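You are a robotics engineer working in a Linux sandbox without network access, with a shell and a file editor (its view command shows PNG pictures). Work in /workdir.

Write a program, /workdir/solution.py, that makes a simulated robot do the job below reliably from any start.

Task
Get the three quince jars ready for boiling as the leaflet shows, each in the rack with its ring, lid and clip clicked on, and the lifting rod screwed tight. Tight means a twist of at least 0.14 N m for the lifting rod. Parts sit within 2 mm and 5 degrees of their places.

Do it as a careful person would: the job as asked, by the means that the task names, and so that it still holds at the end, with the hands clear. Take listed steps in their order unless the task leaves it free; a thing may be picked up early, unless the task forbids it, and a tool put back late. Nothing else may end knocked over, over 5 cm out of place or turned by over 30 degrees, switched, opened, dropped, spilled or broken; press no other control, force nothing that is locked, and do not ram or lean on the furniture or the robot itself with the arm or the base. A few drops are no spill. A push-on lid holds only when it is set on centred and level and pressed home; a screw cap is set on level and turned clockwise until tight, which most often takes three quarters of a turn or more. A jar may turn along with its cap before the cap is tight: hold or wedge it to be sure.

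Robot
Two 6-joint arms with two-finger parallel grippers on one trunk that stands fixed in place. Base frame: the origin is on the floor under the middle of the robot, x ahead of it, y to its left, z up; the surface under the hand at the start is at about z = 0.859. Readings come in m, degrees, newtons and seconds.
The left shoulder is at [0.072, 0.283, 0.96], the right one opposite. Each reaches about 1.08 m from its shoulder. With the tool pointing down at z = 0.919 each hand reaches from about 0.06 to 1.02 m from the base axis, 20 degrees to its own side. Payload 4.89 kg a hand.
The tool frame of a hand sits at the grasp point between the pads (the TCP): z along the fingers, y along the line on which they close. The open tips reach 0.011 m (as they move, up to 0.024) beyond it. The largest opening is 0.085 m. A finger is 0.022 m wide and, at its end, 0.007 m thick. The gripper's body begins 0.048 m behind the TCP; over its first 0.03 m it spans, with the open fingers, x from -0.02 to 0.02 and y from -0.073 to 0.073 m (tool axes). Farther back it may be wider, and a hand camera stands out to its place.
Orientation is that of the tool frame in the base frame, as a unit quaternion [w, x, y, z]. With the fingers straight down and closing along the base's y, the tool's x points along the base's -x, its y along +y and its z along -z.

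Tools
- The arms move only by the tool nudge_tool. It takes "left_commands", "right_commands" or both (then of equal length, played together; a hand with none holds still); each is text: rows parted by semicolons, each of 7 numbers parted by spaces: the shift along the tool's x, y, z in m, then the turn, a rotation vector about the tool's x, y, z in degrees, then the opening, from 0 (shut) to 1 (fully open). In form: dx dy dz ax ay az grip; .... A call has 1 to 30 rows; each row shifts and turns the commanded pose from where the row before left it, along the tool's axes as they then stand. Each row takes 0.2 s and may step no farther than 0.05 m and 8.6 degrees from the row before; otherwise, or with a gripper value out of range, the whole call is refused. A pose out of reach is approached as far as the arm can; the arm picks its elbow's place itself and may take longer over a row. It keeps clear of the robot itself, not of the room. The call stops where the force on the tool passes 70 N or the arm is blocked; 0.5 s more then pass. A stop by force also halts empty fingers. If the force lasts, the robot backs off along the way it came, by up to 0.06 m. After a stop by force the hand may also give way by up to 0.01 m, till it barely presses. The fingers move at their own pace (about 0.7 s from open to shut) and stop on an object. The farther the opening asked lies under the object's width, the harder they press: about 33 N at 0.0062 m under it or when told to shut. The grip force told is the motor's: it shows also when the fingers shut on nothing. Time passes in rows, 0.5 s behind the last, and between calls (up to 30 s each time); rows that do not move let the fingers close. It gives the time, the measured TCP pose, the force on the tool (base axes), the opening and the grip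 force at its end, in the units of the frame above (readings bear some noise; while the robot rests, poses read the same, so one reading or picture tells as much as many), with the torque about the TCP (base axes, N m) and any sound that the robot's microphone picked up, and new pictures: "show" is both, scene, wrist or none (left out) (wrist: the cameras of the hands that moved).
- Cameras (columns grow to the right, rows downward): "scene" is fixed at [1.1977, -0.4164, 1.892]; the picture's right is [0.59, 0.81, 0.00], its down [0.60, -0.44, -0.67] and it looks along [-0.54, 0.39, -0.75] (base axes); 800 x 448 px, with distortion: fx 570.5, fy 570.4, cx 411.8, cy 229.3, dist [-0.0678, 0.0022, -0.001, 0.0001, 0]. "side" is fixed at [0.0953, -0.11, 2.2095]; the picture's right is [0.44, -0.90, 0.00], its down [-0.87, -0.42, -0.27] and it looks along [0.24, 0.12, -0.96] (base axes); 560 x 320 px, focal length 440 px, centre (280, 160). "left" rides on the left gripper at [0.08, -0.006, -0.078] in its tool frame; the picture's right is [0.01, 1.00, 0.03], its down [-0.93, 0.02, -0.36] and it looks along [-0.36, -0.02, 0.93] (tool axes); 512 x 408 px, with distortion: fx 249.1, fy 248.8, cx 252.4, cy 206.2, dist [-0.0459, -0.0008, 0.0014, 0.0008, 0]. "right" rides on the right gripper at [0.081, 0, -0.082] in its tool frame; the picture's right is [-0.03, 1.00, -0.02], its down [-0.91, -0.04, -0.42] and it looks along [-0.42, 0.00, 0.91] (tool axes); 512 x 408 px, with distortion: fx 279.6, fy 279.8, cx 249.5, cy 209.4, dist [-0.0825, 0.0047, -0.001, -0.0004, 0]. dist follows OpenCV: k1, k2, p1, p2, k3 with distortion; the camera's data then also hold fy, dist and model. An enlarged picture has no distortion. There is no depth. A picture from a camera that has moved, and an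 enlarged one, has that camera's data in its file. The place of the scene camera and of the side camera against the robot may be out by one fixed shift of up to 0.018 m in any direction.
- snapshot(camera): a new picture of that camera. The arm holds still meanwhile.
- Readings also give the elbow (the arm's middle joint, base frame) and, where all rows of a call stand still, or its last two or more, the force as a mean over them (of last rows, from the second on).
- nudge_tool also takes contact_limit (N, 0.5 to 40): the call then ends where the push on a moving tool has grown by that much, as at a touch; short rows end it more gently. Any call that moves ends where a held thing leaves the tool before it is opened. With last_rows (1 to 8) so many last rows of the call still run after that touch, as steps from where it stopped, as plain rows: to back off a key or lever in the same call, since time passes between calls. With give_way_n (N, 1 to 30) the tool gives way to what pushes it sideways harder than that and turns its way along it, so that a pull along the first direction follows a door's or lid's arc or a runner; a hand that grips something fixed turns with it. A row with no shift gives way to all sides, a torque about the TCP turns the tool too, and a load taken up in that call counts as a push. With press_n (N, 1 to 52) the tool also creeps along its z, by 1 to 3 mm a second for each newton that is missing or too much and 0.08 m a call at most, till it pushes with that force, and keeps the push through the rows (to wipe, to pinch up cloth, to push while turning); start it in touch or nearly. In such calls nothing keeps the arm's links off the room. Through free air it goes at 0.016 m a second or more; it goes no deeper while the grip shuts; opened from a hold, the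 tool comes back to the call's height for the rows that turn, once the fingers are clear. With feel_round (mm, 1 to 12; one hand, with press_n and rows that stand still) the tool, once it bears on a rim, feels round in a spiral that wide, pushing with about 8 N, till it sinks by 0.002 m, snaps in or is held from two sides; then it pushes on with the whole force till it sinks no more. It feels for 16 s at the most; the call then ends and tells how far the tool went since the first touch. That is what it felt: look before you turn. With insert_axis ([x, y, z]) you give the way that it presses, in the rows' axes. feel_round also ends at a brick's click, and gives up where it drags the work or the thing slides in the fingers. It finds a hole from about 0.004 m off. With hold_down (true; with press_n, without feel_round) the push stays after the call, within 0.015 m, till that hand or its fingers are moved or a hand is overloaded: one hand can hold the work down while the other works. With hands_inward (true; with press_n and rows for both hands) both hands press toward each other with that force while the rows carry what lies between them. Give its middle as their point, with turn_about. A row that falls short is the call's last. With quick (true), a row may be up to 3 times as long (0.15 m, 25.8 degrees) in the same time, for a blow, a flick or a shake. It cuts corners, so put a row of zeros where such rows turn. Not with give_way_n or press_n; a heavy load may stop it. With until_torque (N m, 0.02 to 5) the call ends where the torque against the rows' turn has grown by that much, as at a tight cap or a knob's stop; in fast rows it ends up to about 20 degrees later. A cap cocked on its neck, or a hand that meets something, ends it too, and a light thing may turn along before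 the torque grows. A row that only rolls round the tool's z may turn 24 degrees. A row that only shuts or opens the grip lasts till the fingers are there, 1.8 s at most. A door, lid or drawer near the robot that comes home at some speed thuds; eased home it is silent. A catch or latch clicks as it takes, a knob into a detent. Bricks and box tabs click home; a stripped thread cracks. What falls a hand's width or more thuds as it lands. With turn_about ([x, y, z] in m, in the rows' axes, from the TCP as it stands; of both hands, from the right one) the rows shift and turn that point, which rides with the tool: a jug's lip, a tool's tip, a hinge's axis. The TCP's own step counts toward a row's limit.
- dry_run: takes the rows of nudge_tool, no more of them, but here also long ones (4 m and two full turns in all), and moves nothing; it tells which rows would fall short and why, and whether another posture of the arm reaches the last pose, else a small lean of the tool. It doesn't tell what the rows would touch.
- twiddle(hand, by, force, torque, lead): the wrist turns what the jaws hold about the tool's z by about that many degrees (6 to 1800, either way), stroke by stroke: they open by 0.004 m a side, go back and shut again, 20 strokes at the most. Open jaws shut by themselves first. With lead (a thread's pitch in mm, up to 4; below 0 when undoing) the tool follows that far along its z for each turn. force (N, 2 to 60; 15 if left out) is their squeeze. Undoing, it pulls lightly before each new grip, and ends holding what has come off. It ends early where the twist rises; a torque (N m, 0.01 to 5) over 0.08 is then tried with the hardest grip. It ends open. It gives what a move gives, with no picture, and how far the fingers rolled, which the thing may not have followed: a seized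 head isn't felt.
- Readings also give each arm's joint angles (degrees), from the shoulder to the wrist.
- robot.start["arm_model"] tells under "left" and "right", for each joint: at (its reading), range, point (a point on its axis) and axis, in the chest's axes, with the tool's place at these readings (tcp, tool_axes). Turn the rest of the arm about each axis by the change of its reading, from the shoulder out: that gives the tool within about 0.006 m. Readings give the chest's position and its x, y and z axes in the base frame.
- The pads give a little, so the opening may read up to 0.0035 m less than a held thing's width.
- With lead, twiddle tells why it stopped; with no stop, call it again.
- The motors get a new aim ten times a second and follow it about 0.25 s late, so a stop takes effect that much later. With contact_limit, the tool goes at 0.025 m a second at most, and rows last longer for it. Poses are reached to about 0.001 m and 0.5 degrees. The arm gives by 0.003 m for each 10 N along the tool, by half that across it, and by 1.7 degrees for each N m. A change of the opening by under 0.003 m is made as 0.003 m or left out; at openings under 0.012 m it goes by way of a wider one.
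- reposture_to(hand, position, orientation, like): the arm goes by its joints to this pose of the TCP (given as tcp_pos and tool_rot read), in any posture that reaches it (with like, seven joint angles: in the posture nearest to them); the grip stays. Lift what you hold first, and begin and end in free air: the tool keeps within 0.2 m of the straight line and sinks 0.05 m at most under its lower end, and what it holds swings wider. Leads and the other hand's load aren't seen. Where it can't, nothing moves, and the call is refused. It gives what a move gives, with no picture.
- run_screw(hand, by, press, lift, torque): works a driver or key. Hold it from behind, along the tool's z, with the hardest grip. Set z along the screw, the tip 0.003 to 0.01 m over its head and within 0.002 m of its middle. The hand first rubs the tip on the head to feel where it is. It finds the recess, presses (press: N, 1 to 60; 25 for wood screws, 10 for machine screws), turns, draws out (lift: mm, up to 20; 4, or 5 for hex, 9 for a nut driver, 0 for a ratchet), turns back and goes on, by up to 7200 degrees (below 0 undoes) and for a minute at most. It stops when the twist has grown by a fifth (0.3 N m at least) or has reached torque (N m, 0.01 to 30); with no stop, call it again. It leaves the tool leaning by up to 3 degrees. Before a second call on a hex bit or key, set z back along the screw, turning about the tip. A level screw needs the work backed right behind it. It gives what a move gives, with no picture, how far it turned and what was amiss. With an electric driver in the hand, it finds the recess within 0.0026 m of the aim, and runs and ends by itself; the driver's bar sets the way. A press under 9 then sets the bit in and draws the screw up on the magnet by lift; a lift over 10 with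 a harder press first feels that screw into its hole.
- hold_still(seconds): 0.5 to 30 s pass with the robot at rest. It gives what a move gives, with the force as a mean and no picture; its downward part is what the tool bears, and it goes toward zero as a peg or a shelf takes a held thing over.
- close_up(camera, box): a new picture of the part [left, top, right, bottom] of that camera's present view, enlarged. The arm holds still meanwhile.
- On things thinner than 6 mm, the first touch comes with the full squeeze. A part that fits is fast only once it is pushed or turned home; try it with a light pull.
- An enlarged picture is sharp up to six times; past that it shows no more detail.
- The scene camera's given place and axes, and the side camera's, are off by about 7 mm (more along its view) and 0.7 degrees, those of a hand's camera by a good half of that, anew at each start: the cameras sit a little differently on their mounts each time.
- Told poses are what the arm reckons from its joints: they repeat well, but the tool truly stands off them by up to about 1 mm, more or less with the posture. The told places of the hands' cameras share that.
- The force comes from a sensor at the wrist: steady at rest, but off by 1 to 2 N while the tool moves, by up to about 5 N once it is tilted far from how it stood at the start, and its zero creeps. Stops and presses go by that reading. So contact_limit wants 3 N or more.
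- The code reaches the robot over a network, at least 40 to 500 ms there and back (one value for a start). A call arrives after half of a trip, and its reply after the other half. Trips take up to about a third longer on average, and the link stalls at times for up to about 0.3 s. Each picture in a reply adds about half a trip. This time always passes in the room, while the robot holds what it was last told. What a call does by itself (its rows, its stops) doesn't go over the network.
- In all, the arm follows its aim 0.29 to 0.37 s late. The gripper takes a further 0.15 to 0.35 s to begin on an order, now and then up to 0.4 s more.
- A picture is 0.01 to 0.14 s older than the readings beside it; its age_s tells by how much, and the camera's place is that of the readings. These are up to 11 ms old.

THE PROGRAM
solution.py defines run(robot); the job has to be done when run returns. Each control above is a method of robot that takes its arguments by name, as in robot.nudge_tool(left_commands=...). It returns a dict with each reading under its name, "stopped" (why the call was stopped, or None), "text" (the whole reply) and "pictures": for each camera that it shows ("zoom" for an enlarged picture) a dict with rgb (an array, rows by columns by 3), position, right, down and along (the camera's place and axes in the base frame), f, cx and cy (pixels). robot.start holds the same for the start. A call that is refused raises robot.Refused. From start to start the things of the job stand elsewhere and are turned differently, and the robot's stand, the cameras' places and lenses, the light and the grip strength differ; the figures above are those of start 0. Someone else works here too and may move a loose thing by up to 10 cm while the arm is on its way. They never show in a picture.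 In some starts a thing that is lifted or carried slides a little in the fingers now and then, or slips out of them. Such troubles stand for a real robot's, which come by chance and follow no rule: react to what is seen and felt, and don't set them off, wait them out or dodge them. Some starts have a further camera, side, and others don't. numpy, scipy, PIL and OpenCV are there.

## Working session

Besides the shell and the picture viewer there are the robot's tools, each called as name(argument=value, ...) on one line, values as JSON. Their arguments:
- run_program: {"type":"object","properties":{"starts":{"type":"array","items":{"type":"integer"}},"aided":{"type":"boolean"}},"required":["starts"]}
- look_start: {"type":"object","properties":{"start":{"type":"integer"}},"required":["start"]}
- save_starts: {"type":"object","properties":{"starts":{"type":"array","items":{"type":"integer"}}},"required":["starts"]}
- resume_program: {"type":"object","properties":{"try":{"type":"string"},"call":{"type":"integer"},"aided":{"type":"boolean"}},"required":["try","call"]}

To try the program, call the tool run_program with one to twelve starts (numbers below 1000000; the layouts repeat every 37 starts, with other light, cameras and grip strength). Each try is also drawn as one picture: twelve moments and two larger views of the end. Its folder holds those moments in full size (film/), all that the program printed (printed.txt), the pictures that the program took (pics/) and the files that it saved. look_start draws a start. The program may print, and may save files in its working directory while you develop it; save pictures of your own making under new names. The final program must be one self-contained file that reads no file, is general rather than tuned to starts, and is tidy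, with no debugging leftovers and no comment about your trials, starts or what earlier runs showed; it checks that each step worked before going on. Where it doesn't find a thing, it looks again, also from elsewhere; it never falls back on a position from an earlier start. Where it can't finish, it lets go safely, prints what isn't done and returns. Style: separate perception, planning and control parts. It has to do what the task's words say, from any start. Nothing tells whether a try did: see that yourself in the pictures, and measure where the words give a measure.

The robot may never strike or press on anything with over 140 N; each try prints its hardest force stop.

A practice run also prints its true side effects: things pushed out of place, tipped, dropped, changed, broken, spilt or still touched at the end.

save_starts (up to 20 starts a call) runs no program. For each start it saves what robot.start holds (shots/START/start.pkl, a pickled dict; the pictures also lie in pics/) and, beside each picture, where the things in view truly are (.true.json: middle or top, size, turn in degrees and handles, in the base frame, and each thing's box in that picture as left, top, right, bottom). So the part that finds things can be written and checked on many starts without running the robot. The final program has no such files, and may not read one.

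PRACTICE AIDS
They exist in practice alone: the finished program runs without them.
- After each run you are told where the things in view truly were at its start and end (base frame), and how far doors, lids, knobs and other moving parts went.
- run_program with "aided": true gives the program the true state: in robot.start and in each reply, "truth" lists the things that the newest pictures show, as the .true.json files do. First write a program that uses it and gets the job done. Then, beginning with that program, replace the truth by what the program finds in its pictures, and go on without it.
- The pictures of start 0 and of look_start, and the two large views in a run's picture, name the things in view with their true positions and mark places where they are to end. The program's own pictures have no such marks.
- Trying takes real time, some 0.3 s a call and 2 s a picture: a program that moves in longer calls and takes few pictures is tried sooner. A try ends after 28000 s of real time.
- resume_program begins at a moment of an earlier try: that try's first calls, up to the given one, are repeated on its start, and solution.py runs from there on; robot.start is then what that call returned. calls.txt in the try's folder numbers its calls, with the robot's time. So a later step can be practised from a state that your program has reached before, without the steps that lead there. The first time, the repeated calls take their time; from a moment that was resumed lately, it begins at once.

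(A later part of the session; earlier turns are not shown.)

run_program(starts=[123,130,97,98,99,100,101,102,103,104,105,107], aided=true)

```text
start 123: the program ran to its end; ended at 1960 s after 840 calls; force stops 0; side effects: none; picture: runs/041_start123/film.png
truly, at the start (base frame, m): bottling rack middle [0.551, 0.007, 0.88], turned -102.0 degrees; bottling jar middle [0.51, 0.317, 0.912], turned 91.0 degrees; rubber ring middle [0.649, -0.168, 0.885], turned -19.0 degrees; glass lid middle [0.578, -0.218, 0.883], turned 101.0 degrees; bottling jar middle [0.76, 0.318, 0.912], turned -106.0 degrees; rubber ring middle [0.641, -0.267, 0.885], turned 162.0 degrees; glass lid middle [0.458, -0.261, 0.883], turned 156.0 degrees; bottling jar middle [0.676, 0.231, 0.912], turned -75.0 degrees; rubber ring middle [0.64, -0.355, 0.885], turned -2.0 degrees; glass lid middle [0.454, -0.339, 0.883], turned 74.0 degrees; spring clip middle [0.493, 0.23, 0.883], turned 176.0 degrees; spring clip middle [0.769, 0.138, 0.871], turned -156.0 degrees; spring clip middle [0.613, 0.356, 0.883], turned 16.0 degrees; lifting rod middle [0.719, 0.447, 0.877], turned -109.0 degrees; bottling rack right board middle [0.575, -0.26, 0.874], turned -92.0 degrees; bottling rack left board middle [0.617, 0.263, 0.886], turned -101.0 degrees
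truly, at the end (base frame, m): bottling rack middle [0.551, 0.007, 0.88], turned -102.0 degrees; bottling jar middle [0.605, -0.004, 0.909], turned 64.0 degrees; rubber ring middle [0.539, 0.058, 0.937], turned -11.0 degrees; glass lid middle [0.605, -0.004, 0.945], turned 128.0 degrees; bottling jar middle [0.533, 0.06, 0.909], turned -133.0 degrees; rubber ring middle [0.611, -0.005, 0.937], turned -11.0 degrees; glass lid middle [0.533, 0.06, 0.945], turned -171.0 degrees; bottling jar middle [0.515, -0.034, 0.909], turned -132.0 degrees; rubber ring middle [0.52, -0.036, 0.937], turned -11.0 degrees; glass lid middle [0.514, -0.034, 0.945], turned 118.0 degrees; spring clip middle [0.605, -0.004, 0.945], turned 78.0 degrees; spring clip middle [0.533, 0.06, 0.945], turned 78.0 degrees; spring clip middle [0.515, -0.034, 0.945], turned 78.0 degrees; lifting rod middle [0.551, 0.007, 0.956], turned 75.0 degrees; bottling rack right board middle [0.575, -0.26, 0.874], turned -92.0 degrees; bottling rack left board middle [0.617, 0.263, 0.886], turned -101.0 degrees
Trying again: the clip slipped out of the fingers.
All three jars are closed in the rack, and the lifting rod is tight.

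start 130: the program ran to its end; ended at 2002 s after 937 calls; force stops 0; side effects: none; picture: runs/041_start130/film.png
truly, at the start (base frame, m): bottling rack middle [0.49, -0.056, 0.877], turned 10.0 degrees; bottling jar middle [0.371, 0.286, 0.898], turned -147.0 degrees; rubber ring middle [0.548, -0.227, 0.883], turned 166.0 degrees; glass lid middle [0.434, -0.45, 0.881], turned 27.0 degrees; bottling jar middle [0.524, 0.33, 0.909], turned 126.0 degrees; rubber ring middle [0.535, -0.318, 0.883], turned 175.0 degrees; glass lid middle [0.326, -0.381, 0.881], turned 2.0 degrees; bottling jar middle [0.675, 0.238, 0.909], turned -150.0 degrees; rubber ring middle [0.53, -0.412, 0.883], turned -4.0 degrees; glass lid middle [0.402, -0.31, 0.881], turned 163.0 degrees; spring clip middle [0.45, 0.199, 0.88], turned 161.0 degrees; spring clip middle [0.571, 0.205, 0.88], turned -29.0 degrees; spring clip middle [0.588, 0.293, 0.88], turned -73.0 degrees; lifting rod middle [0.375, 0.189, 0.88], turned 145.0 degrees; hazelnut cup middle [0.648, -0.516, 0.9], turned -123.0 degrees; bottling rack left board middle [0.529, 0.235, 0.883], turned -108.0 degrees
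truly, at the end (base frame, m): bottling rack middle [0.49, -0.056, 0.877], turned 10.0 degrees; bottling jar middle [0.449, -0.09, 0.906], turned -167.0 degrees; rubber ring middle [0.448, -0.085, 0.933], turned 100.0 degrees; glass lid middle [0.449, -0.091, 0.942], turned 82.0 degrees; bottling jar middle [0.54, -0.074, 0.906], turned 90.0 degrees; rubber ring middle [0.539, -0.069, 0.933], turned 98.0 degrees; glass lid middle [0.54, -0.074, 0.942], turned 22.0 degrees; bottling jar middle [0.481, -0.003, 0.906], turned 144.0 degrees; rubber ring middle [0.48, 0.002, 0.933], turned 101.0 degrees; glass lid middle [0.481, -0.004, 0.942], turned -162.0 degrees; spring clip middle [0.481, -0.003, 0.941], turned 9.0 degrees; spring clip middle [0.449, -0.09, 0.941], turned -170.0 degrees; spring clip middle [0.54, -0.074, 0.941], turned 10.0 degrees; lifting rod middle [0.49, -0.056, 0.952], turned -18.0 degrees; bottling rack right board middle [0.473, -0.313, 0.872], turned -94.0 degrees; hazelnut cup middle [0.648, -0.516, 0.9], turned -123.0 degrees
Trying again: the clip was missed.
Trying again: the clip slipped out of the fingers.
Trying again: the clip was missed.
All three jars are closed in the rack, and the lifting rod is tight.

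start 97: the program ran to its end; ended at 1137 s after 625 calls; force stops 0; side effects: none; picture: runs/041_start97/film.png
truly, at the start (base frame, m): bottling rack middle [0.528, 0.116, 0.874], turned 22.0 degrees; bottling jar middle [0.433, 0.344, 0.907], turned 83.0 degrees; rubber ring middle [0.65, -0.048, 0.879], turned 1.0 degrees; glass lid middle [0.45, -0.057, 0.877], turned 52.0 degrees; bottling jar middle [0.485, 0.503, 0.907], turned 20.0 degrees; rubber ring middle [0.66, -0.134, 0.879], turned -175.0 degrees; glass lid middle [0.574, -0.129, 0.877], turned 5.0 degrees; bottling jar middle [0.528, 0.409, 0.907], turned -74.0 degrees; rubber ring middle [0.665, -0.222, 0.879], turned 175.0 degrees; glass lid middle [0.56, -0.223, 0.877], turned 2.0 degrees; spring clip middle [0.554, 0.27, 0.874], turned 9.0 degrees; spring clip middle [0.627, 0.511, 0.877], turned 140.0 degrees; spring clip middle [0.705, 0.395, 0.873], turned 153.0 degrees; lifting rod middle [0.575, 0.547, 0.878], turned 102.0 degrees; bottling rack left board middle [0.536, 0.41, 0.88], turned -83.0 degrees; bottling rack right board middle [0.591, -0.141, 0.868], turned -86.0 degrees
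truly, at the end (base frame, m): bottling rack middle [0.528, 0.116, 0.874], turned 22.0 degrees; bottling jar middle [0.507, 0.167, 0.903], turned 26.0 degrees; rubber ring middle [0.66, -0.135, 0.879], turned -176.0 degrees; glass lid middle [0.45, -0.057, 0.877], turned 52.0 degrees; bottling jar middle [0.494, 0.072, 0.903], turned -62.0 degrees; rubber ring middle [0.504, 0.172, 0.932], turned 111.0 degrees; glass lid middle [0.574, -0.129, 0.877], turned 5.0 degrees; bottling jar middle [0.583, 0.109, 0.903], turned -107.0 degrees; rubber ring middle [0.581, 0.115, 0.932], turned 112.0 degrees; glass lid middle [0.56, -0.223, 0.877], turned 2.0 degrees; spring clip middle [0.554, 0.27, 0.874], turned 9.0 degrees; spring clip middle [0.627, 0.511, 0.877], turned 140.0 degrees; spring clip middle [0.705, 0.395, 0.873], turned 153.0 degrees; lifting rod middle [0.575, 0.547, 0.878], turned 102.0 degrees; bottling rack left board middle [0.536, 0.41, 0.88], turned -83.0 degrees
truly, parts that move: fondue fork drawer slides from 0 (shut) to 361 (open) mm: 0 at the start, 0 to 0 on the way, 0 at the end; linen drawer slides from 0 (shut) to 361 (open) mm: 0 at the start, 0 to 0 on the way, 0 at the end
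Trying again: the ring slipped out of the fingers.
Trying again: the ring was missed.
Trying again: the ring was missed.
Trying again: the ring was missed.
Trying again: the ring was missed.
Trying again: the ring was missed.
Trying again: the ring was missed.
Trying again: the ring was missed.
Trying again: the ring was missed.
Trying again: the ring was missed.
Trying again: the ring could not be reached.
Trying again: the ring has to be taken another way.
Giving up: too many tries have failed.
Not fitted: ring, lid, lid, lid, clip, clip, clip, rod

start 98: the program ran to its end; ended at 1959 s after 820 calls; force stops 0; side effects: none; picture: runs/041_start98/film.png
truly, at the start (base frame, m): bottling rack middle [0.702, -0.051, 0.878], turned 169.0 degrees; bottling jar middle [0.537, 0.079, 0.889], turned 161.0 degrees; rubber ring middle [0.727, -0.203, 0.885], turned -178.0 degrees; glass lid middle [0.552, -0.229, 0.882], turned 144.0 degrees; bottling jar middle [0.785, 0.344, 0.909], turned 67.0 degrees; rubber ring middle [0.731, -0.291, 0.885], turned -1.0 degrees; glass lid middle [0.522, -0.339, 0.882], turned -9.0 degrees; bottling jar middle [0.702, 0.34, 0.909], turned 130.0 degrees; rubber ring middle [0.732, -0.377, 0.885], turned -26.0 degrees; glass lid middle [0.616, -0.361, 0.882], turned 42.0 degrees; spring clip middle [0.85, 0.202, 0.881], turned -151.0 degrees; spring clip middle [0.62, 0.17, 0.881], turned -95.0 degrees; spring clip middle [0.702, 0.255, 0.881], turned -169.0 degrees; lifting rod middle [0.711, 0.042, 0.876], turned 4.0 degrees; bottling rack right board middle [0.662, -0.287, 0.874], turned -91.0 degrees; bottling rack left board middle [0.735, 0.233, 0.883], turned -93.0 degrees
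truly, at the end (base frame, m): bottling rack middle [0.702, -0.051, 0.878], turned 169.0 degrees; bottling jar middle [0.663, -0.017, 0.905], turned -119.0 degrees; rubber ring middle [0.661, -0.022, 0.933], turned -104.0 degrees; glass lid middle [0.753, -0.034, 0.941], turned 167.0 degrees; bottling jar middle [0.752, -0.034, 0.905], turned 27.0 degrees; rubber ring middle [0.69, -0.108, 0.933], turned -102.0 degrees; glass lid middle [0.692, -0.102, 0.941], turned 10.0 degrees; bottling jar middle [0.692, -0.102, 0.905], turned 119.0 degrees; rubber ring middle [0.751, -0.04, 0.933], turned -102.0 degrees; glass lid middle [0.662, -0.017, 0.941], turned 83.0 degrees; spring clip middle [0.692, -0.102, 0.94], turned -11.0 degrees; spring clip middle [0.752, -0.034, 0.94], turned -10.0 degrees; spring clip middle [0.663, -0.017, 0.94], turned -11.0 degrees; lifting rod middle [0.702, -0.051, 0.951], turned 175.0 degrees; bottling rack right board middle [0.662, -0.287, 0.874], turned -91.0 degrees
truly, parts that move: linen drawer slides from 0 (shut) to 361 (open) mm: 0 at the start, 0 to 0 on the way, 0 at the end
Trying again: the clip is no longer where it was.
All three jars are closed in the rack, and the lifting rod is tight.

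start 99: the program ran to its end; ended at 1689 s after 822 calls; force stops 0; side effects: none; picture: runs/041_start99/film.png
truly, at the start (base frame, m): bottling rack middle [0.611, -0.044, 0.884], turned -106.0 degrees; bottling jar middle [0.651, 0.247, 0.916], turned -102.0 degrees; rubber ring middle [0.664, -0.238, 0.89], turned -175.0 degrees; glass lid middle [0.494, -0.273, 0.888], turned -9.0 degrees; bottling jar middle [0.515, 0.254, 0.916], turned 161.0 degrees; rubber ring middle [0.663, -0.335, 0.89], turned -177.0 degrees; glass lid middle [0.48, -0.372, 0.888], turned 71.0 degrees; bottling jar middle [0.839, 0.202, 0.896], turned -99.0 degrees; rubber ring middle [0.658, -0.433, 0.89], turned 162.0 degrees; glass lid middle [0.522, -0.43, 0.888], turned 0.0 degrees; spring clip middle [0.478, 0.099, 0.89], turned -106.0 degrees; spring clip middle [0.766, 0.296, 0.887], turned -94.0 degrees; spring clip middle [0.587, 0.183, 0.887], turned -169.0 degrees; lifting rod middle [0.551, 0.349, 0.889], turned 86.0 degrees; bottling rack left board middle [0.639, 0.218, 0.89], turned -101.0 degrees; bottling rack right board middle [0.595, -0.334, 0.879], turned -91.0 degrees
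truly, at the end (base frame, m): bottling rack middle [0.611, -0.044, 0.884], turned -106.0 degrees; bottling jar middle [0.663, -0.058, 0.913], turned -129.0 degrees; rubber ring middle [0.604, 0.008, 0.941], turned -17.0 degrees; glass lid middle [0.572, -0.081, 0.949], turned 11.0 degrees; bottling jar middle [0.572, -0.08, 0.913], turned 176.0 degrees; rubber ring middle [0.668, -0.061, 0.941], turned -17.0 degrees; glass lid middle [0.662, -0.058, 0.949], turned 84.0 degrees; bottling jar middle [0.598, 0.009, 0.913], turned -83.0 degrees; rubber ring middle [0.578, -0.083, 0.941], turned -18.0 degrees; glass lid middle [0.598, 0.01, 0.949], turned 29.0 degrees; spring clip middle [0.572, -0.08, 0.949], turned 74.0 degrees; spring clip middle [0.598, 0.009, 0.949], turned 74.0 degrees; spring clip middle [0.663, -0.058, 0.949], turned 74.0 degrees; lifting rod middle [0.611, -0.044, 0.959], turned 140.0 degrees; bottling rack right board middle [0.595, -0.334, 0.879], turned -91.0 degrees; raclette cheese slice middle [0.529, 0.648, 0.877]
All three jars are closed in the rack, and the lifting rod is tight.

start 100: the program ran to its end; ended at 2234 s after 1011 calls; force stops 0; side effects: none; picture: runs/041_start100/film.png
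truly, at the start (base frame, m): bottling rack middle [0.707, 0.122, 0.875], turned 6.0 degrees; bottling jar middle [0.574, 0.363, 0.909], turned -66.0 degrees; rubber ring middle [0.765, -0.03, 0.881], turned 22.0 degrees; glass lid middle [0.638, -0.032, 0.879], turned 97.0 degrees; bottling jar middle [0.652, 0.491, 0.909], turned 128.0 degrees; rubber ring middle [0.776, -0.116, 0.881], turned 28.0 degrees; glass lid middle [0.586, -0.107, 0.879], turned -17.0 degrees; bottling jar middle [0.643, 0.398, 0.909], turned -153.0 degrees; rubber ring middle [0.784, -0.203, 0.881], turned 26.0 degrees; glass lid middle [0.613, -0.261, 0.879], turned 58.0 degrees; spring clip middle [0.729, 0.56, 0.873], turned -109.0 degrees; spring clip middle [0.582, 0.469, 0.878], turned 23.0 degrees; spring clip middle [0.824, 0.381, 0.875], turned 128.0 degrees; lifting rod middle [0.563, 0.274, 0.878], turned -136.0 degrees; bottling rack left board middle [0.667, 0.399, 0.881], turned -87.0 degrees; bottling rack right board middle [0.709, -0.122, 0.87], turned -84.0 degrees
truly, at the end (base frame, m): bottling rack middle [0.707, 0.122, 0.875], turned 6.0 degrees; bottling jar middle [0.758, 0.099, 0.905], turned -95.0 degrees; rubber ring middle [0.757, 0.105, 0.934], turned 95.0 degrees; glass lid middle [0.758, 0.099, 0.942], turned 98.0 degrees; bottling jar middle [0.662, 0.088, 0.905], turned 133.0 degrees; rubber ring middle [0.701, 0.183, 0.934], turned 95.0 degrees; glass lid middle [0.702, 0.176, 0.942], turned -35.0 degrees; bottling jar middle [0.702, 0.177, 0.905], turned -180.0 degrees; rubber ring middle [0.662, 0.094, 0.934], turned 94.0 degrees; glass lid middle [0.662, 0.088, 0.942], turned 89.0 degrees; spring clip middle [0.758, 0.099, 0.942], turned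 6.0 degrees; spring clip middle [0.702, 0.177, 0.942], turned 6.0 degrees; spring clip middle [0.662, 0.088, 0.942], turned 6.0 degrees; lifting rod middle [0.707, 0.122, 0.953], turned -93.0 degrees; bottling rack left board middle [0.667, 0.399, 0.881], turned -87.0 degrees
Trying again: the jar is no longer where it was.
Trying again: the jar slipped out of the fingers.
Trying again: the clip slipped out of the fingers.
All three jars are closed in the rack, and the lifting rod is tight.

start 101: the program ran to its end; ended at 2286 s after 985 calls; force stops 0; side effects: none; picture: runs/041_start101/film.png
truly, at the start (base frame, m): bottling rack middle [0.578, 0.169, 0.882], turned -83.0 degrees; bottling jar middle [0.555, 0.429, 0.915], turned 167.0 degrees; rubber ring middle [0.673, -0.002, 0.889], turned -21.0 degrees; glass lid middle [0.468, 0.012, 0.887], turned -154.0 degrees; bottling jar middle [0.501, 0.519, 0.915], turned 62.0 degrees; rubber ring middle [0.667, -0.093, 0.889], turned 180.0 degrees; glass lid middle [0.485, -0.059, 0.887], turned 131.0 degrees; bottling jar middle [0.722, 0.248, 0.894], turned 16.0 degrees; rubber ring middle [0.665, -0.174, 0.889], turned -179.0 degrees; glass lid middle [0.576, -0.156, 0.887], turned 30.0 degrees; spring clip middle [0.53, 0.317, 0.885], turned 69.0 degrees; spring clip middle [0.46, 0.415, 0.885], turned -152.0 degrees; spring clip middle [0.747, 0.309, 0.881], turned -88.0 degrees; lifting rod middle [0.643, 0.391, 0.892], turned -168.0 degrees; bottling rack right board middle [0.601, -0.089, 0.878], turned -91.0 degrees; hazelnut cup middle [0.783, -0.317, 0.905], turned -118.0 degrees
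truly, at the end (base frame, m): bottling rack middle [0.578, 0.169, 0.882], turned -83.0 degrees; bottling jar middle [0.546, 0.214, 0.911], turned 144.0 degrees; rubber ring middle [0.563, 0.119, 0.94], turned 6.0 degrees; glass lid middle [0.633, 0.175, 0.948], turned -125.0 degrees; bottling jar middle [0.633, 0.176, 0.911], turned -40.0 degrees; rubber ring middle [0.639, 0.176, 0.94], turned 9.0 degrees; glass lid middle [0.546, 0.214, 0.948], turned 154.0 degrees; bottling jar middle [0.557, 0.119, 0.911], turned 97.0 degrees; rubber ring middle [0.552, 0.214, 0.94], turned 7.0 degrees; glass lid middle [0.557, 0.119, 0.948], turned 57.0 degrees; spring clip middle [0.546, 0.214, 0.948], turned 97.0 degrees; spring clip middle [0.557, 0.119, 0.948], turned 97.0 degrees; spring clip middle [0.633, 0.176, 0.948], turned 98.0 degrees; lifting rod middle [0.578, 0.169, 0.959], turned 32.0 degrees; bottling rack left board middle [0.591, 0.428, 0.888], turned -88.0 degrees
truly, parts that move: fondue fork drawer slides from 0 (shut) to 361 (open) mm: 0 at the start, 0 to 0 on the way, 0 at the end; linen drawer slides from 0 (shut) to 361 (open) mm: 0 at the start, 0 to 0 on the way, 0 at the end
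All three jars are closed in the rack, and the lifting rod is tight.

start 102: the program ran to its end; ended at 1642 s after 783 calls; force stops 0; side effects: none; picture: runs/041_start102/film.png
truly, at the start (base frame, m): bottling rack middle [0.575, 0.022, 0.873], turned 82.0 degrees; bottling jar middle [0.531, 0.363, 0.907], turned 54.0 degrees; rubber ring middle [0.663, -0.186, 0.879], turned 3.0 degrees; glass lid middle [0.531, -0.152, 0.877], turned 43.0 degrees; bottling jar middle [0.671, 0.397, 0.907], turned 146.0 degrees; rubber ring middle [0.661, -0.277, 0.879], turned 178.0 degrees; glass lid middle [0.474, -0.249, 0.877], turned 71.0 degrees; bottling jar middle [0.637, 0.326, 0.907], turned -138.0 degrees; rubber ring middle [0.661, -0.361, 0.879], turned -175.0 degrees; glass lid middle [0.569, -0.306, 0.877], turned -132.0 degrees; spring clip middle [0.755, 0.275, 0.876], turned -64.0 degrees; spring clip middle [0.704, 0.252, 0.876], turned -63.0 degrees; spring clip middle [0.732, 0.366, 0.876], turned 73.0 degrees; lifting rod middle [0.553, 0.223, 0.883], turned 6.0 degrees; bottling rack left board middle [0.623, 0.274, 0.879], turned -92.0 degrees; bottling rack right board middle [0.594, -0.274, 0.868], turned -90.0 degrees
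truly, at the end (base frame, m): bottling rack middle [0.575, 0.022, 0.873], turned 82.0 degrees; bottling jar middle [0.596, -0.029, 0.903], turned -29.0 degrees; rubber ring middle [0.59, -0.029, 0.932], turned 171.0 degrees; glass lid middle [0.596, -0.029, 0.94], turned 55.0 degrees; bottling jar middle [0.61, 0.066, 0.903], turned 107.0 degrees; rubber ring middle [0.604, 0.067, 0.932], turned 171.0 degrees; glass lid middle [0.61, 0.066, 0.94], turned 103.0 degrees; bottling jar middle [0.52, 0.03, 0.903], turned -162.0 degrees; rubber ring middle [0.514, 0.031, 0.932], turned 171.0 degrees; glass lid middle [0.519, 0.03, 0.94], turned -99.0 degrees; spring clip middle [0.596, -0.029, 0.94], turned 82.0 degrees; spring clip middle [0.61, 0.066, 0.94], turned 81.0 degrees; spring clip middle [0.52, 0.03, 0.94], turned 82.0 degrees; lifting rod middle [0.575, 0.022, 0.951], turned -29.0 degrees; bottling rack right board middle [0.594, -0.274, 0.868], turned -90.0 degrees; bottling rack left board middle [0.623, 0.274, 0.879], turned -92.0 degrees
All three jars are closed in the rack, and the lifting rod is tight.

start 103: the program ran to its end; ended at 1859 s after 774 calls; force stops 0; side effects: none; picture: runs/041_start103/film.png
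truly, at the start (base frame, m): bottling rack middle [0.489, 0.015, 0.884], turned -102.0 degrees; bottling jar middle [0.382, 0.333, 0.917], turned -135.0 degrees; rubber ring middle [0.556, -0.182, 0.891], turned -15.0 degrees; glass lid middle [0.442, -0.129, 0.888], turned -173.0 degrees; bottling jar middle [0.631, 0.404, 0.917], turned -143.0 degrees; rubber ring middle [0.542, -0.27, 0.891], turned -10.0 degrees; glass lid middle [0.35, -0.257, 0.888], turned 76.0 degrees; bottling jar middle [0.597, 0.253, 0.917], turned 58.0 degrees; rubber ring middle [0.53, -0.35, 0.891], turned -180.0 degrees; glass lid middle [0.413, -0.362, 0.888], turned -69.0 degrees; spring clip middle [0.584, 0.342, 0.887], turned -46.0 degrees; spring clip middle [0.415, 0.233, 0.887], turned 13.0 degrees; spring clip middle [0.512, 0.221, 0.903], turned 74.0 degrees; lifting rod middle [0.503, 0.405, 0.893], turned 14.0 degrees; bottling rack left board middle [0.518, 0.303, 0.89], turned -106.0 degrees; bottling rack right board middle [0.482, -0.256, 0.879], turned -101.0 degrees
truly, at the end (base frame, m): bottling rack middle [0.488, 0.016, 0.884], turned -103.0 degrees; bottling jar middle [0.472, 0.069, 0.913], turned -178.0 degrees; rubber ring middle [0.478, 0.067, 0.942], turned -11.0 degrees; glass lid middle [0.451, -0.025, 0.95], turned -155.0 degrees; bottling jar middle [0.451, -0.025, 0.913], turned 145.0 degrees; rubber ring middle [0.457, -0.026, 0.942], turned -12.0 degrees; glass lid middle [0.542, 0.005, 0.95], turned 104.0 degrees; bottling jar middle [0.542, 0.005, 0.913], turned 30.0 degrees; rubber ring middle [0.549, 0.003, 0.942], turned -13.0 degrees; glass lid middle [0.472, 0.068, 0.95], turned -17.0 degrees; spring clip middle [0.451, -0.025,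 0.95], turned 77.0 degrees; spring clip middle [0.472, 0.069, 0.95], turned 77.0 degrees; spring clip middle [0.542, 0.005, 0.95], turned -102.0 degrees; lifting rod middle [0.488, 0.016, 0.961], turned 6.0 degrees; bottling rack left board middle [0.518, 0.303, 0.89], turned -106.0 degrees; bottling rack right board middle [0.482, -0.256, 0.879], turned -101.0 degrees
All three jars are closed in the rack, and the lifting rod is tight.

start 104: the program ran to its end; ended at 1892 s after 960 calls; force stops 0; side effects: none; picture: runs/041_start104/film.png
truly, at the start (base frame, m): bottling rack middle [0.733, 0.046, 0.87], turned 15.0 degrees; bottling jar middle [0.566, 0.345, 0.902], turned 65.0 degrees; rubber ring middle [0.767, -0.123, 0.876], turned -1.0 degrees; glass lid middle [0.627, -0.112, 0.874], turned 107.0 degrees; bottling jar middle [0.678, 0.465, 0.902], turned 175.0 degrees; rubber ring middle [0.774, -0.213, 0.876], turned -169.0 degrees; glass lid middle [0.649, -0.244, 0.874], turned -55.0 degrees; bottling jar middle [0.673, 0.353, 0.902], turned 82.0 degrees; rubber ring middle [0.775, -0.304, 0.876], turned -178.0 degrees; glass lid middle [0.663, -0.308, 0.874], turned -107.0 degrees; spring clip middle [0.804, 0.359, 0.869], turned 129.0 degrees; spring clip middle [0.547, 0.255, 0.873], turned -122.0 degrees; spring clip middle [0.828, 0.196, 0.861], turned -5.0 degrees; lifting rod middle [0.579, 0.45, 0.873], turned -143.0 degrees; bottling rack right board middle [0.703, -0.214, 0.865], turned -90.0 degrees; bottling rack left board middle [0.651, 0.341, 0.876], turned -89.0 degrees
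truly, at the end (base frame, m): bottling rack middle [0.733, 0.046, 0.87], turned 15.0 degrees; bottling jar middle [0.695, 0.009, 0.898], turned 60.0 degrees; rubber ring middle [0.693, 0.014, 0.926], turned 104.0 degrees; glass lid middle [0.695, 0.008, 0.934], turned 103.0 degrees; bottling jar middle [0.785, 0.032, 0.898], turned -160.0 degrees; rubber ring middle [0.718, 0.103, 0.926], turned 104.0 degrees; glass lid middle [0.719, 0.096, 0.934], turned -41.0 degrees; bottling jar middle [0.719, 0.097, 0.898], turned 67.0 degrees; rubber ring middle [0.784, 0.038, 0.926], turned 106.0 degrees; glass lid middle [0.785, 0.031, 0.934], turned -57.0 degrees; spring clip middle [0.695, 0.009, 0.934], turned 15.0 degrees; spring clip middle [0.785, 0.032, 0.934], turned 14.0 degrees; spring clip middle [0.719, 0.097, 0.934], turned 14.0 degrees; lifting rod middle [0.733, 0.046, 0.944], turned 157.0 degrees; bottling rack left board middle [0.651, 0.341, 0.876], turned -89.0 degrees
All three jars are closed in the rack, and the lifting rod is tight.

start 105: the program ran to its end; ended at 1652 s after 775 calls; force stops 0; side effects: none; picture: runs/041_start105/film.png
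truly, at the start (base frame, m): bottling rack middle [0.649, 0.075, 0.869], turned 90.0 degrees; bottling jar middle [0.559, 0.446, 0.902], turned -51.0 degrees; rubber ring middle [0.65, -0.105, 0.876], turned 178.0 degrees; glass lid middle [0.464, -0.124, 0.873], turned -18.0 degrees; bottling jar middle [0.636, 0.351, 0.902], turned 56.0 degrees; rubber ring middle [0.647, -0.195, 0.876], turned 169.0 degrees; glass lid middle [0.533, -0.156, 0.873], turned 61.0 degrees; bottling jar middle [0.565, 0.215, 0.902], turned -152.0 degrees; rubber ring middle [0.636, -0.28, 0.876], turned 178.0 degrees; glass lid middle [0.516, -0.285, 0.873], turned -145.0 degrees; spring clip middle [0.777, 0.334, 0.872], turned -147.0 degrees; spring clip middle [0.728, 0.436, 0.872], turned -8.0 degrees; spring clip middle [0.749, 0.214, 0.888], turned 25.0 degrees; lifting rod middle [0.616, 0.41, 0.878], turned -164.0 degrees; hazelnut cup middle [0.741, -0.439, 0.891], turned -126.0 degrees; bottling rack right board middle [0.58, -0.188, 0.864], turned -95.0 degrees
truly, at the end (base frame, m): bottling rack middle [0.649, 0.075, 0.869], turned 90.0 degrees; bottling jar middle [0.677, 0.123, 0.898], turned -81.0 degrees; rubber ring middle [0.672, 0.027, 0.927], turned 178.0 degrees; glass lid middle [0.676, 0.124, 0.935], turned 2.0 degrees; bottling jar middle [0.594, 0.074, 0.898], turned 40.0 degrees; rubber ring middle [0.588, 0.074, 0.927], turned -179.0 degrees; glass lid middle [0.678, 0.027, 0.935], turned 76.0 degrees; bottling jar middle [0.677, 0.026, 0.898], turned -176.0 degrees; rubber ring middle [0.671, 0.123, 0.927], turned 177.0 degrees; glass lid middle [0.594, 0.073, 0.935], turned -136.0 degrees; spring clip middle [0.677, 0.123, 0.935], turned 90.0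 degrees; spring clip middle [0.677, 0.026, 0.935], turned 89.0 degrees; spring clip middle [0.594, 0.074, 0.935], turned -90.0 degrees; lifting rod middle [0.649, 0.075, 0.946], turned -150.0 degrees; bottling rack left board middle [0.637, 0.319, 0.875], turned -90.0 degrees
All three jars are closed in the rack, and the lifting rod is tight.

start 107: the program ran to its end; ended at 1910 s after 865 calls; force stops 0; side effects: none; picture: runs/041_start107/film.png
truly, at the start (base frame, m): bottling rack middle [0.702, 0.094, 0.867], turned -179.0 degrees; bottling jar middle [0.491, 0.387, 0.898], turned 171.0 degrees; rubber ring middle [0.757, -0.082, 0.875], turned -178.0 degrees; glass lid middle [0.651, -0.084, 0.872], turned 169.0 degrees; bottling jar middle [0.707, 0.474, 0.898], turned -82.0 degrees; rubber ring middle [0.767, -0.171, 0.875], turned -161.0 degrees; glass lid middle [0.66, -0.169, 0.872], turned 139.0 degrees; bottling jar middle [0.809, 0.365, 0.887], turned 161.0 degrees; rubber ring middle [0.773, -0.267, 0.875], turned -170.0 degrees; glass lid middle [0.584, -0.21, 0.872], turned -87.0 degrees; spring clip middle [0.554, 0.486, 0.859], turned 19.0 degrees; spring clip middle [0.689, 0.373, 0.87], turned -48.0 degrees; spring clip middle [0.798, 0.305, 0.864], turned 93.0 degrees; lifting rod middle [0.525, 0.295, 0.872], turned 159.0 degrees; bottling rack left board middle [0.635, 0.345, 0.873], turned -76.0 degrees; bottling rack right board middle [0.7, -0.182, 0.864], turned -83.0 degrees
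truly, at the end (base frame, m): bottling rack middle [0.702, 0.094, 0.867], turned -180.0 degrees; bottling jar middle [0.703, 0.042, 0.895], turned 81.0 degrees; rubber ring middle [0.703, 0.036, 0.921], turned -90.0 degrees; glass lid middle [0.703, 0.041, 0.929], turned 174.0 degrees; bottling jar middle [0.746, 0.12, 0.895], turned -111.0 degrees; rubber ring middle [0.657, 0.114, 0.921], turned -89.0 degrees; glass lid middle [0.657, 0.12, 0.929], turned 169.0 degrees; bottling jar middle [0.657, 0.119, 0.895], turned 140.0 degrees; rubber ring middle [0.746, 0.114, 0.921], turned -88.0 degrees; glass lid middle [0.747, 0.119, 0.929], turned -57.0 degrees; spring clip middle [0.657, 0.119, 0.929], turned 1.0 degrees; spring clip middle [0.746, 0.12, 0.929], turned 0.0 degrees; spring clip middle [0.703, 0.042, 0.929], turned 1.0 degrees; lifting rod middle [0.702, 0.094, 0.939], turned -117.0 degrees; bottling rack left board middle [0.635, 0.345, 0.873], turned -76.0 degrees
Trying again: the rod slipped out of the fingers.
All three jars are closed in the rack, and the lifting rod is tight.
```

```bash
cd /workdir; cat dev/lg.sh; grep -n "==\|!!" runs/041_start97/log.txt | sed -n '/== ring/,$p' | cut -c1-230 | head -130
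```

```text
#!/bin/bash
# lg.sh run from_pattern nlines [all]
f=$(ls -d /workdir/runs/$1 | tail -1)/log.txt
if [ -z "$4" ]; then grep -v '^#\|^--' $f; else grep -v 'close_up' $f | sed 's/nudge_tool //;s/_commands//;s/\[[0-9]*s\] //;s/the commanded pose is now the measured one//;s/the force on the tool changed by as much as was asked/touch/' ; fi | sed -n "/$2/,\$p" | head -$3 | sed 's/ at \[[^]]*\]//;s/, /,/g' | cut -c1-${W:-170}
360:== ring 2 call 300 cpu 63
361:== inspect right ring [0.6653, -0.221, 0.8812]
373:== seen ring score 0.82 [0.79, 0.74, 0.71, 0.67, 0.83] col 1.00 at [0.665, -0.221, 0.88] tilt 1 yaw 85 ERR [0.4, 0.9, 1.1] true tilt 0 yaw 175
375:== grip cost 0.0 placing True w 11 open 15 lean 0 roll 168 room 3.5
379:== confirm [0.3, -0.4, 0.0]
395:== held score 0.81 [0.77, 0.76] d [1.7, 0.4, -0.4] [-2.0, -1.7, -1.4] at [0.582, 0.112, 0.987] tilt 3 yaw 24 ERR [-0.0, -0.1, 1.4] true tilt 2 yaw 113
405:== held score 0.79 [0.84, 0.62] d [1.0, 0.3, -0.1] [1.3, -2.1, 0.9] at [0.581, 0.114, 0.947] tilt 2 yaw 21 ERR [-0.6, -0.4, 1.2] true tilt 1 yaw 111
408:== lowered, high by 2.2
418:== SEATED ring True free 0.72 [0.1, 0.0, -0.0] 1/1deg col 1.00 | place at [0.581, 0.114, 0.932] tilt 0 yaw 23 ERR [0.2, -0.5, 0.2] true tilt 0 yaw 112
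419:== ring 0 call 340 cpu 82
420:== inspect right ring [0.66, -0.1337, 0.8811]
432:== seen ring score 0.86 [0.79, 0.81, 0.78, 0.7, 0.83] col 1.00 at [0.66, -0.134, 0.88] tilt 1 yaw 95 ERR [-0.3, 0.3, 1.1] true tilt 0 yaw -175
434:== grip cost 0.0 placing True w 11 open 15 lean 0 roll 170 room 3.2
438:== confirm [0.6, -0.4, 0.0]
454:== held score 0.79 [0.83, 0.62] d [-0.2, 0.2, -1.2] [-0.1, -2.9, 0.6] at [0.505, 0.174, 0.988] tilt 3 yaw 22 ERR [-0.4, -0.9, 1.2] true tilt 1 yaw 112
464:== held score 0.78 [0.69, 0.79] d [-0.8, -0.3, 0.5] [-1.1, 2.2, -1.7] at [0.504, 0.173, 0.948] tilt 3 yaw 24 ERR [-0.7, 0.6, 0.6] true tilt 3 yaw 113
468:== lowered, high by 1.1
478:== SEATED ring True free 0.76 [-0.0, -0.2, 0.1] 1/1deg col 1.00 | place at [0.504, 0.173, 0.933] tilt 0 yaw 23 ERR [0.3, 0.7, 0.5] true tilt 0 yaw 111
479:== ring 1 call 381 cpu 97
480:== inspect right ring [0.6502, -0.0479, 0.8815]
492:== seen ring score 0.78 [0.71, 0.77, 0.67, 0.63, 0.82] col 1.00 at [0.65, -0.048, 0.88] tilt 1 yaw -89 ERR [0.1, -0.0, 1.1] true tilt 0 yaw 1
494:== grip cost 0.0 placing True w 11 open 15 lean 0 roll -19 room 0.9
498:== confirm [-0.0, 0.4, 0.0]
509:!! SETBACK the ring slipped out of the fingers
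510:== ring 1 call 402 cpu 102
511:== inspect right ring [0.5827, -0.0129, 0.9874]
522:== seen ring score 0.78 [0.61, 0.74, 0.65, 0.77, 0.77] col 1.00 at [0.61, 0.034, 0.865] tilt 7 yaw -124 ERR [-0.0, 0.2, 0.2] true tilt 172 yaw -34
524:== grip cost 0.0 placing True w 11 open 15 lean 7 roll -58 room 2.2
528:== confirm [0.4, 0.4, 0.0]
534:!! SETBACK the ring was missed
536:== ring 1 call 421 cpu 107
537:== inspect left ring [0.6104, 0.0346, 0.8652]
549:== seen ring score 0.80 [0.68, 0.74, 0.65, 0.82, 0.79] col 1.00 at [0.609, 0.033, 0.866] tilt 7 yaw -124 ERR [-0.6, -0.1, 0.8] true tilt 172 yaw -34
551:== grip cost 0.0 placing True w 11 open 15 lean 7 roll -9 room 2.3
555:== confirm [0.1, 0.1, 0.0]
561:!! SETBACK the ring was missed
563:== ring 1 call 441 cpu 114
564:== inspect left ring [0.6095, 0.033, 0.8658]
575:== seen ring score 0.79 [0.65, 0.69, 0.68, 0.8, 0.81] col 1.00 at [0.608, 0.031, 0.866] tilt 7 yaw -126 ERR [-0.5, 0.2, 0.7] true tilt 172 yaw -35
577:== grip cost 0.0 placing True w 11 open 15 lean 7 roll -10 room -0.7
581:== confirm [0.3, 0.3, 0.0]
587:!! SETBACK the ring was missed
589:== ring 1 call 460 cpu 119
590:== inspect left ring [0.6087, 0.0315, 0.8657]
601:== seen ring score 0.78 [0.66, 0.71, 0.64, 0.81, 0.76] col 1.00 at [0.608, 0.031, 0.866] tilt 7 yaw -126 ERR [-0.0, -0.5, 0.6] true tilt 172 yaw -36
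603:== grip cost 0.0 placing True w 11 open 15 lean 7 roll -10 room -0.7
607:== confirm [-0.1, 0.2, 0.0]
615:!! SETBACK the ring was missed
617:== ring 1 call 481 cpu 124
618:== inspect left ring [0.6079, 0.0307, 0.8656]
629:== seen ring score 0.82 [0.71, 0.74, 0.66, 0.82, 0.83] col 1.00 at [0.608, 0.031, 0.866] tilt 7 yaw -126 ERR [-0.0, -0.5, 0.8] true tilt 172 yaw -36
631:== grip cost 1.0 placing True w 11 open 16 lean 7 roll -14 room -0.2
635:== confirm [-0.0, 0.2, 0.0]
644:!! SETBACK the ring was missed
646:== ring 1 call 503 cpu 130
647:== inspect left ring [0.608, 0.0307, 0.8658]
658:== seen ring score 0.80 [0.68, 0.71, 0.67, 0.81, 0.81] col 1.00 at [0.608, 0.031, 0.865] tilt 7 yaw -126 ERR [0.2, -0.0, 0.4] true tilt 172 yaw -35
660:== grip cost 1.0 placing True w 11 open 16 lean 7 roll -14 room -0.3
664:== confirm [0.4, 0.2, 0.0]
672:!! SETBACK the ring was missed
674:== ring 1 call 524 cpu 136
675:== inspect left ring [0.6086, 0.0311, 0.8654]
686:== seen ring score 0.80 [0.7, 0.72, 0.64, 0.79, 0.81] col 1.00 at [0.608, 0.031, 0.866] tilt 7 yaw -126 ERR [0.2, -0.1, 0.6] true tilt 172 yaw -35
688:== grip cost 1.0 placing True w 11 open 16 lean 7 roll -14 room -0.3
692:== confirm [0.2, 0.3, 0.0]
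698:!! SETBACK the ring was missed
700:== ring 1 call 543 cpu 141
701:== inspect left ring [0.6083, 0.0312, 0.8656]
712:== seen ring score 0.79 [0.64, 0.71, 0.67, 0.79, 0.81] col 1.00 at [0.609, 0.032, 0.866] tilt 7 yaw -125 ERR [-0.4, -0.3, 0.7] true tilt 172 yaw -35
714:== grip cost 0.0 placing True w 11 open 15 lean 7 roll -10 room -0.4
718:== confirm [0.2, -0.0, 0.0]
725:!! SETBACK the ring was missed
727:== ring 1 call 563 cpu 146
728:== inspect left ring [0.6089, 0.0317, 0.8657]
739:== seen ring score 0.79 [0.64, 0.71, 0.67, 0.79, 0.82] col 1.00 at [0.608, 0.031, 0.865] tilt 7 yaw -126 ERR [-0.2, -0.5, 0.5] true tilt 172 yaw -35
741:== grip cost 0.0 placing True w 11 open 15 lean 7 roll -10 room -0.5
745:== confirm [0.3, 0.3, 0.0]
751:!! SETBACK the ring was missed
753:== ring 1 call 582 cpu 152
754:== inspect left ring [0.6082, 0.0309, 0.8655]
765:== seen ring score 0.79 [0.67, 0.75, 0.63, 0.79, 0.78] col 1.00 at [0.608, 0.031, 0.866] tilt 7 yaw -126 ERR [-0.1, -0.3, 0.6] true tilt 172 yaw -35
767:== grip cost 0.0 placing True w 11 open 15 lean 7 roll -10 room -0.6
771:== confirm [0.1, 0.0, 0.0]
775:!! SETBACK the ring could not be reached
777:== ring 1 call 599 cpu 157
778:== inspect left ring [0.608, 0.0307, 0.8656]
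789:== seen ring score 0.79 [0.67, 0.67, 0.68, 0.82, 0.77] col 1.00 at [0.608, 0.031, 0.866] tilt 7 yaw -125 ERR [-0.1, -0.2, 0.5] true tilt 172 yaw -35
791:== grip cost 2.0 placing False w 6 open 16 lean 7 roll -12 room 16.3
795:== confirm [-0.1, 0.0, 0.0]
807:!! SETBACK the ring has to be taken another way
808:!! SETBACK too many tries have failed
```

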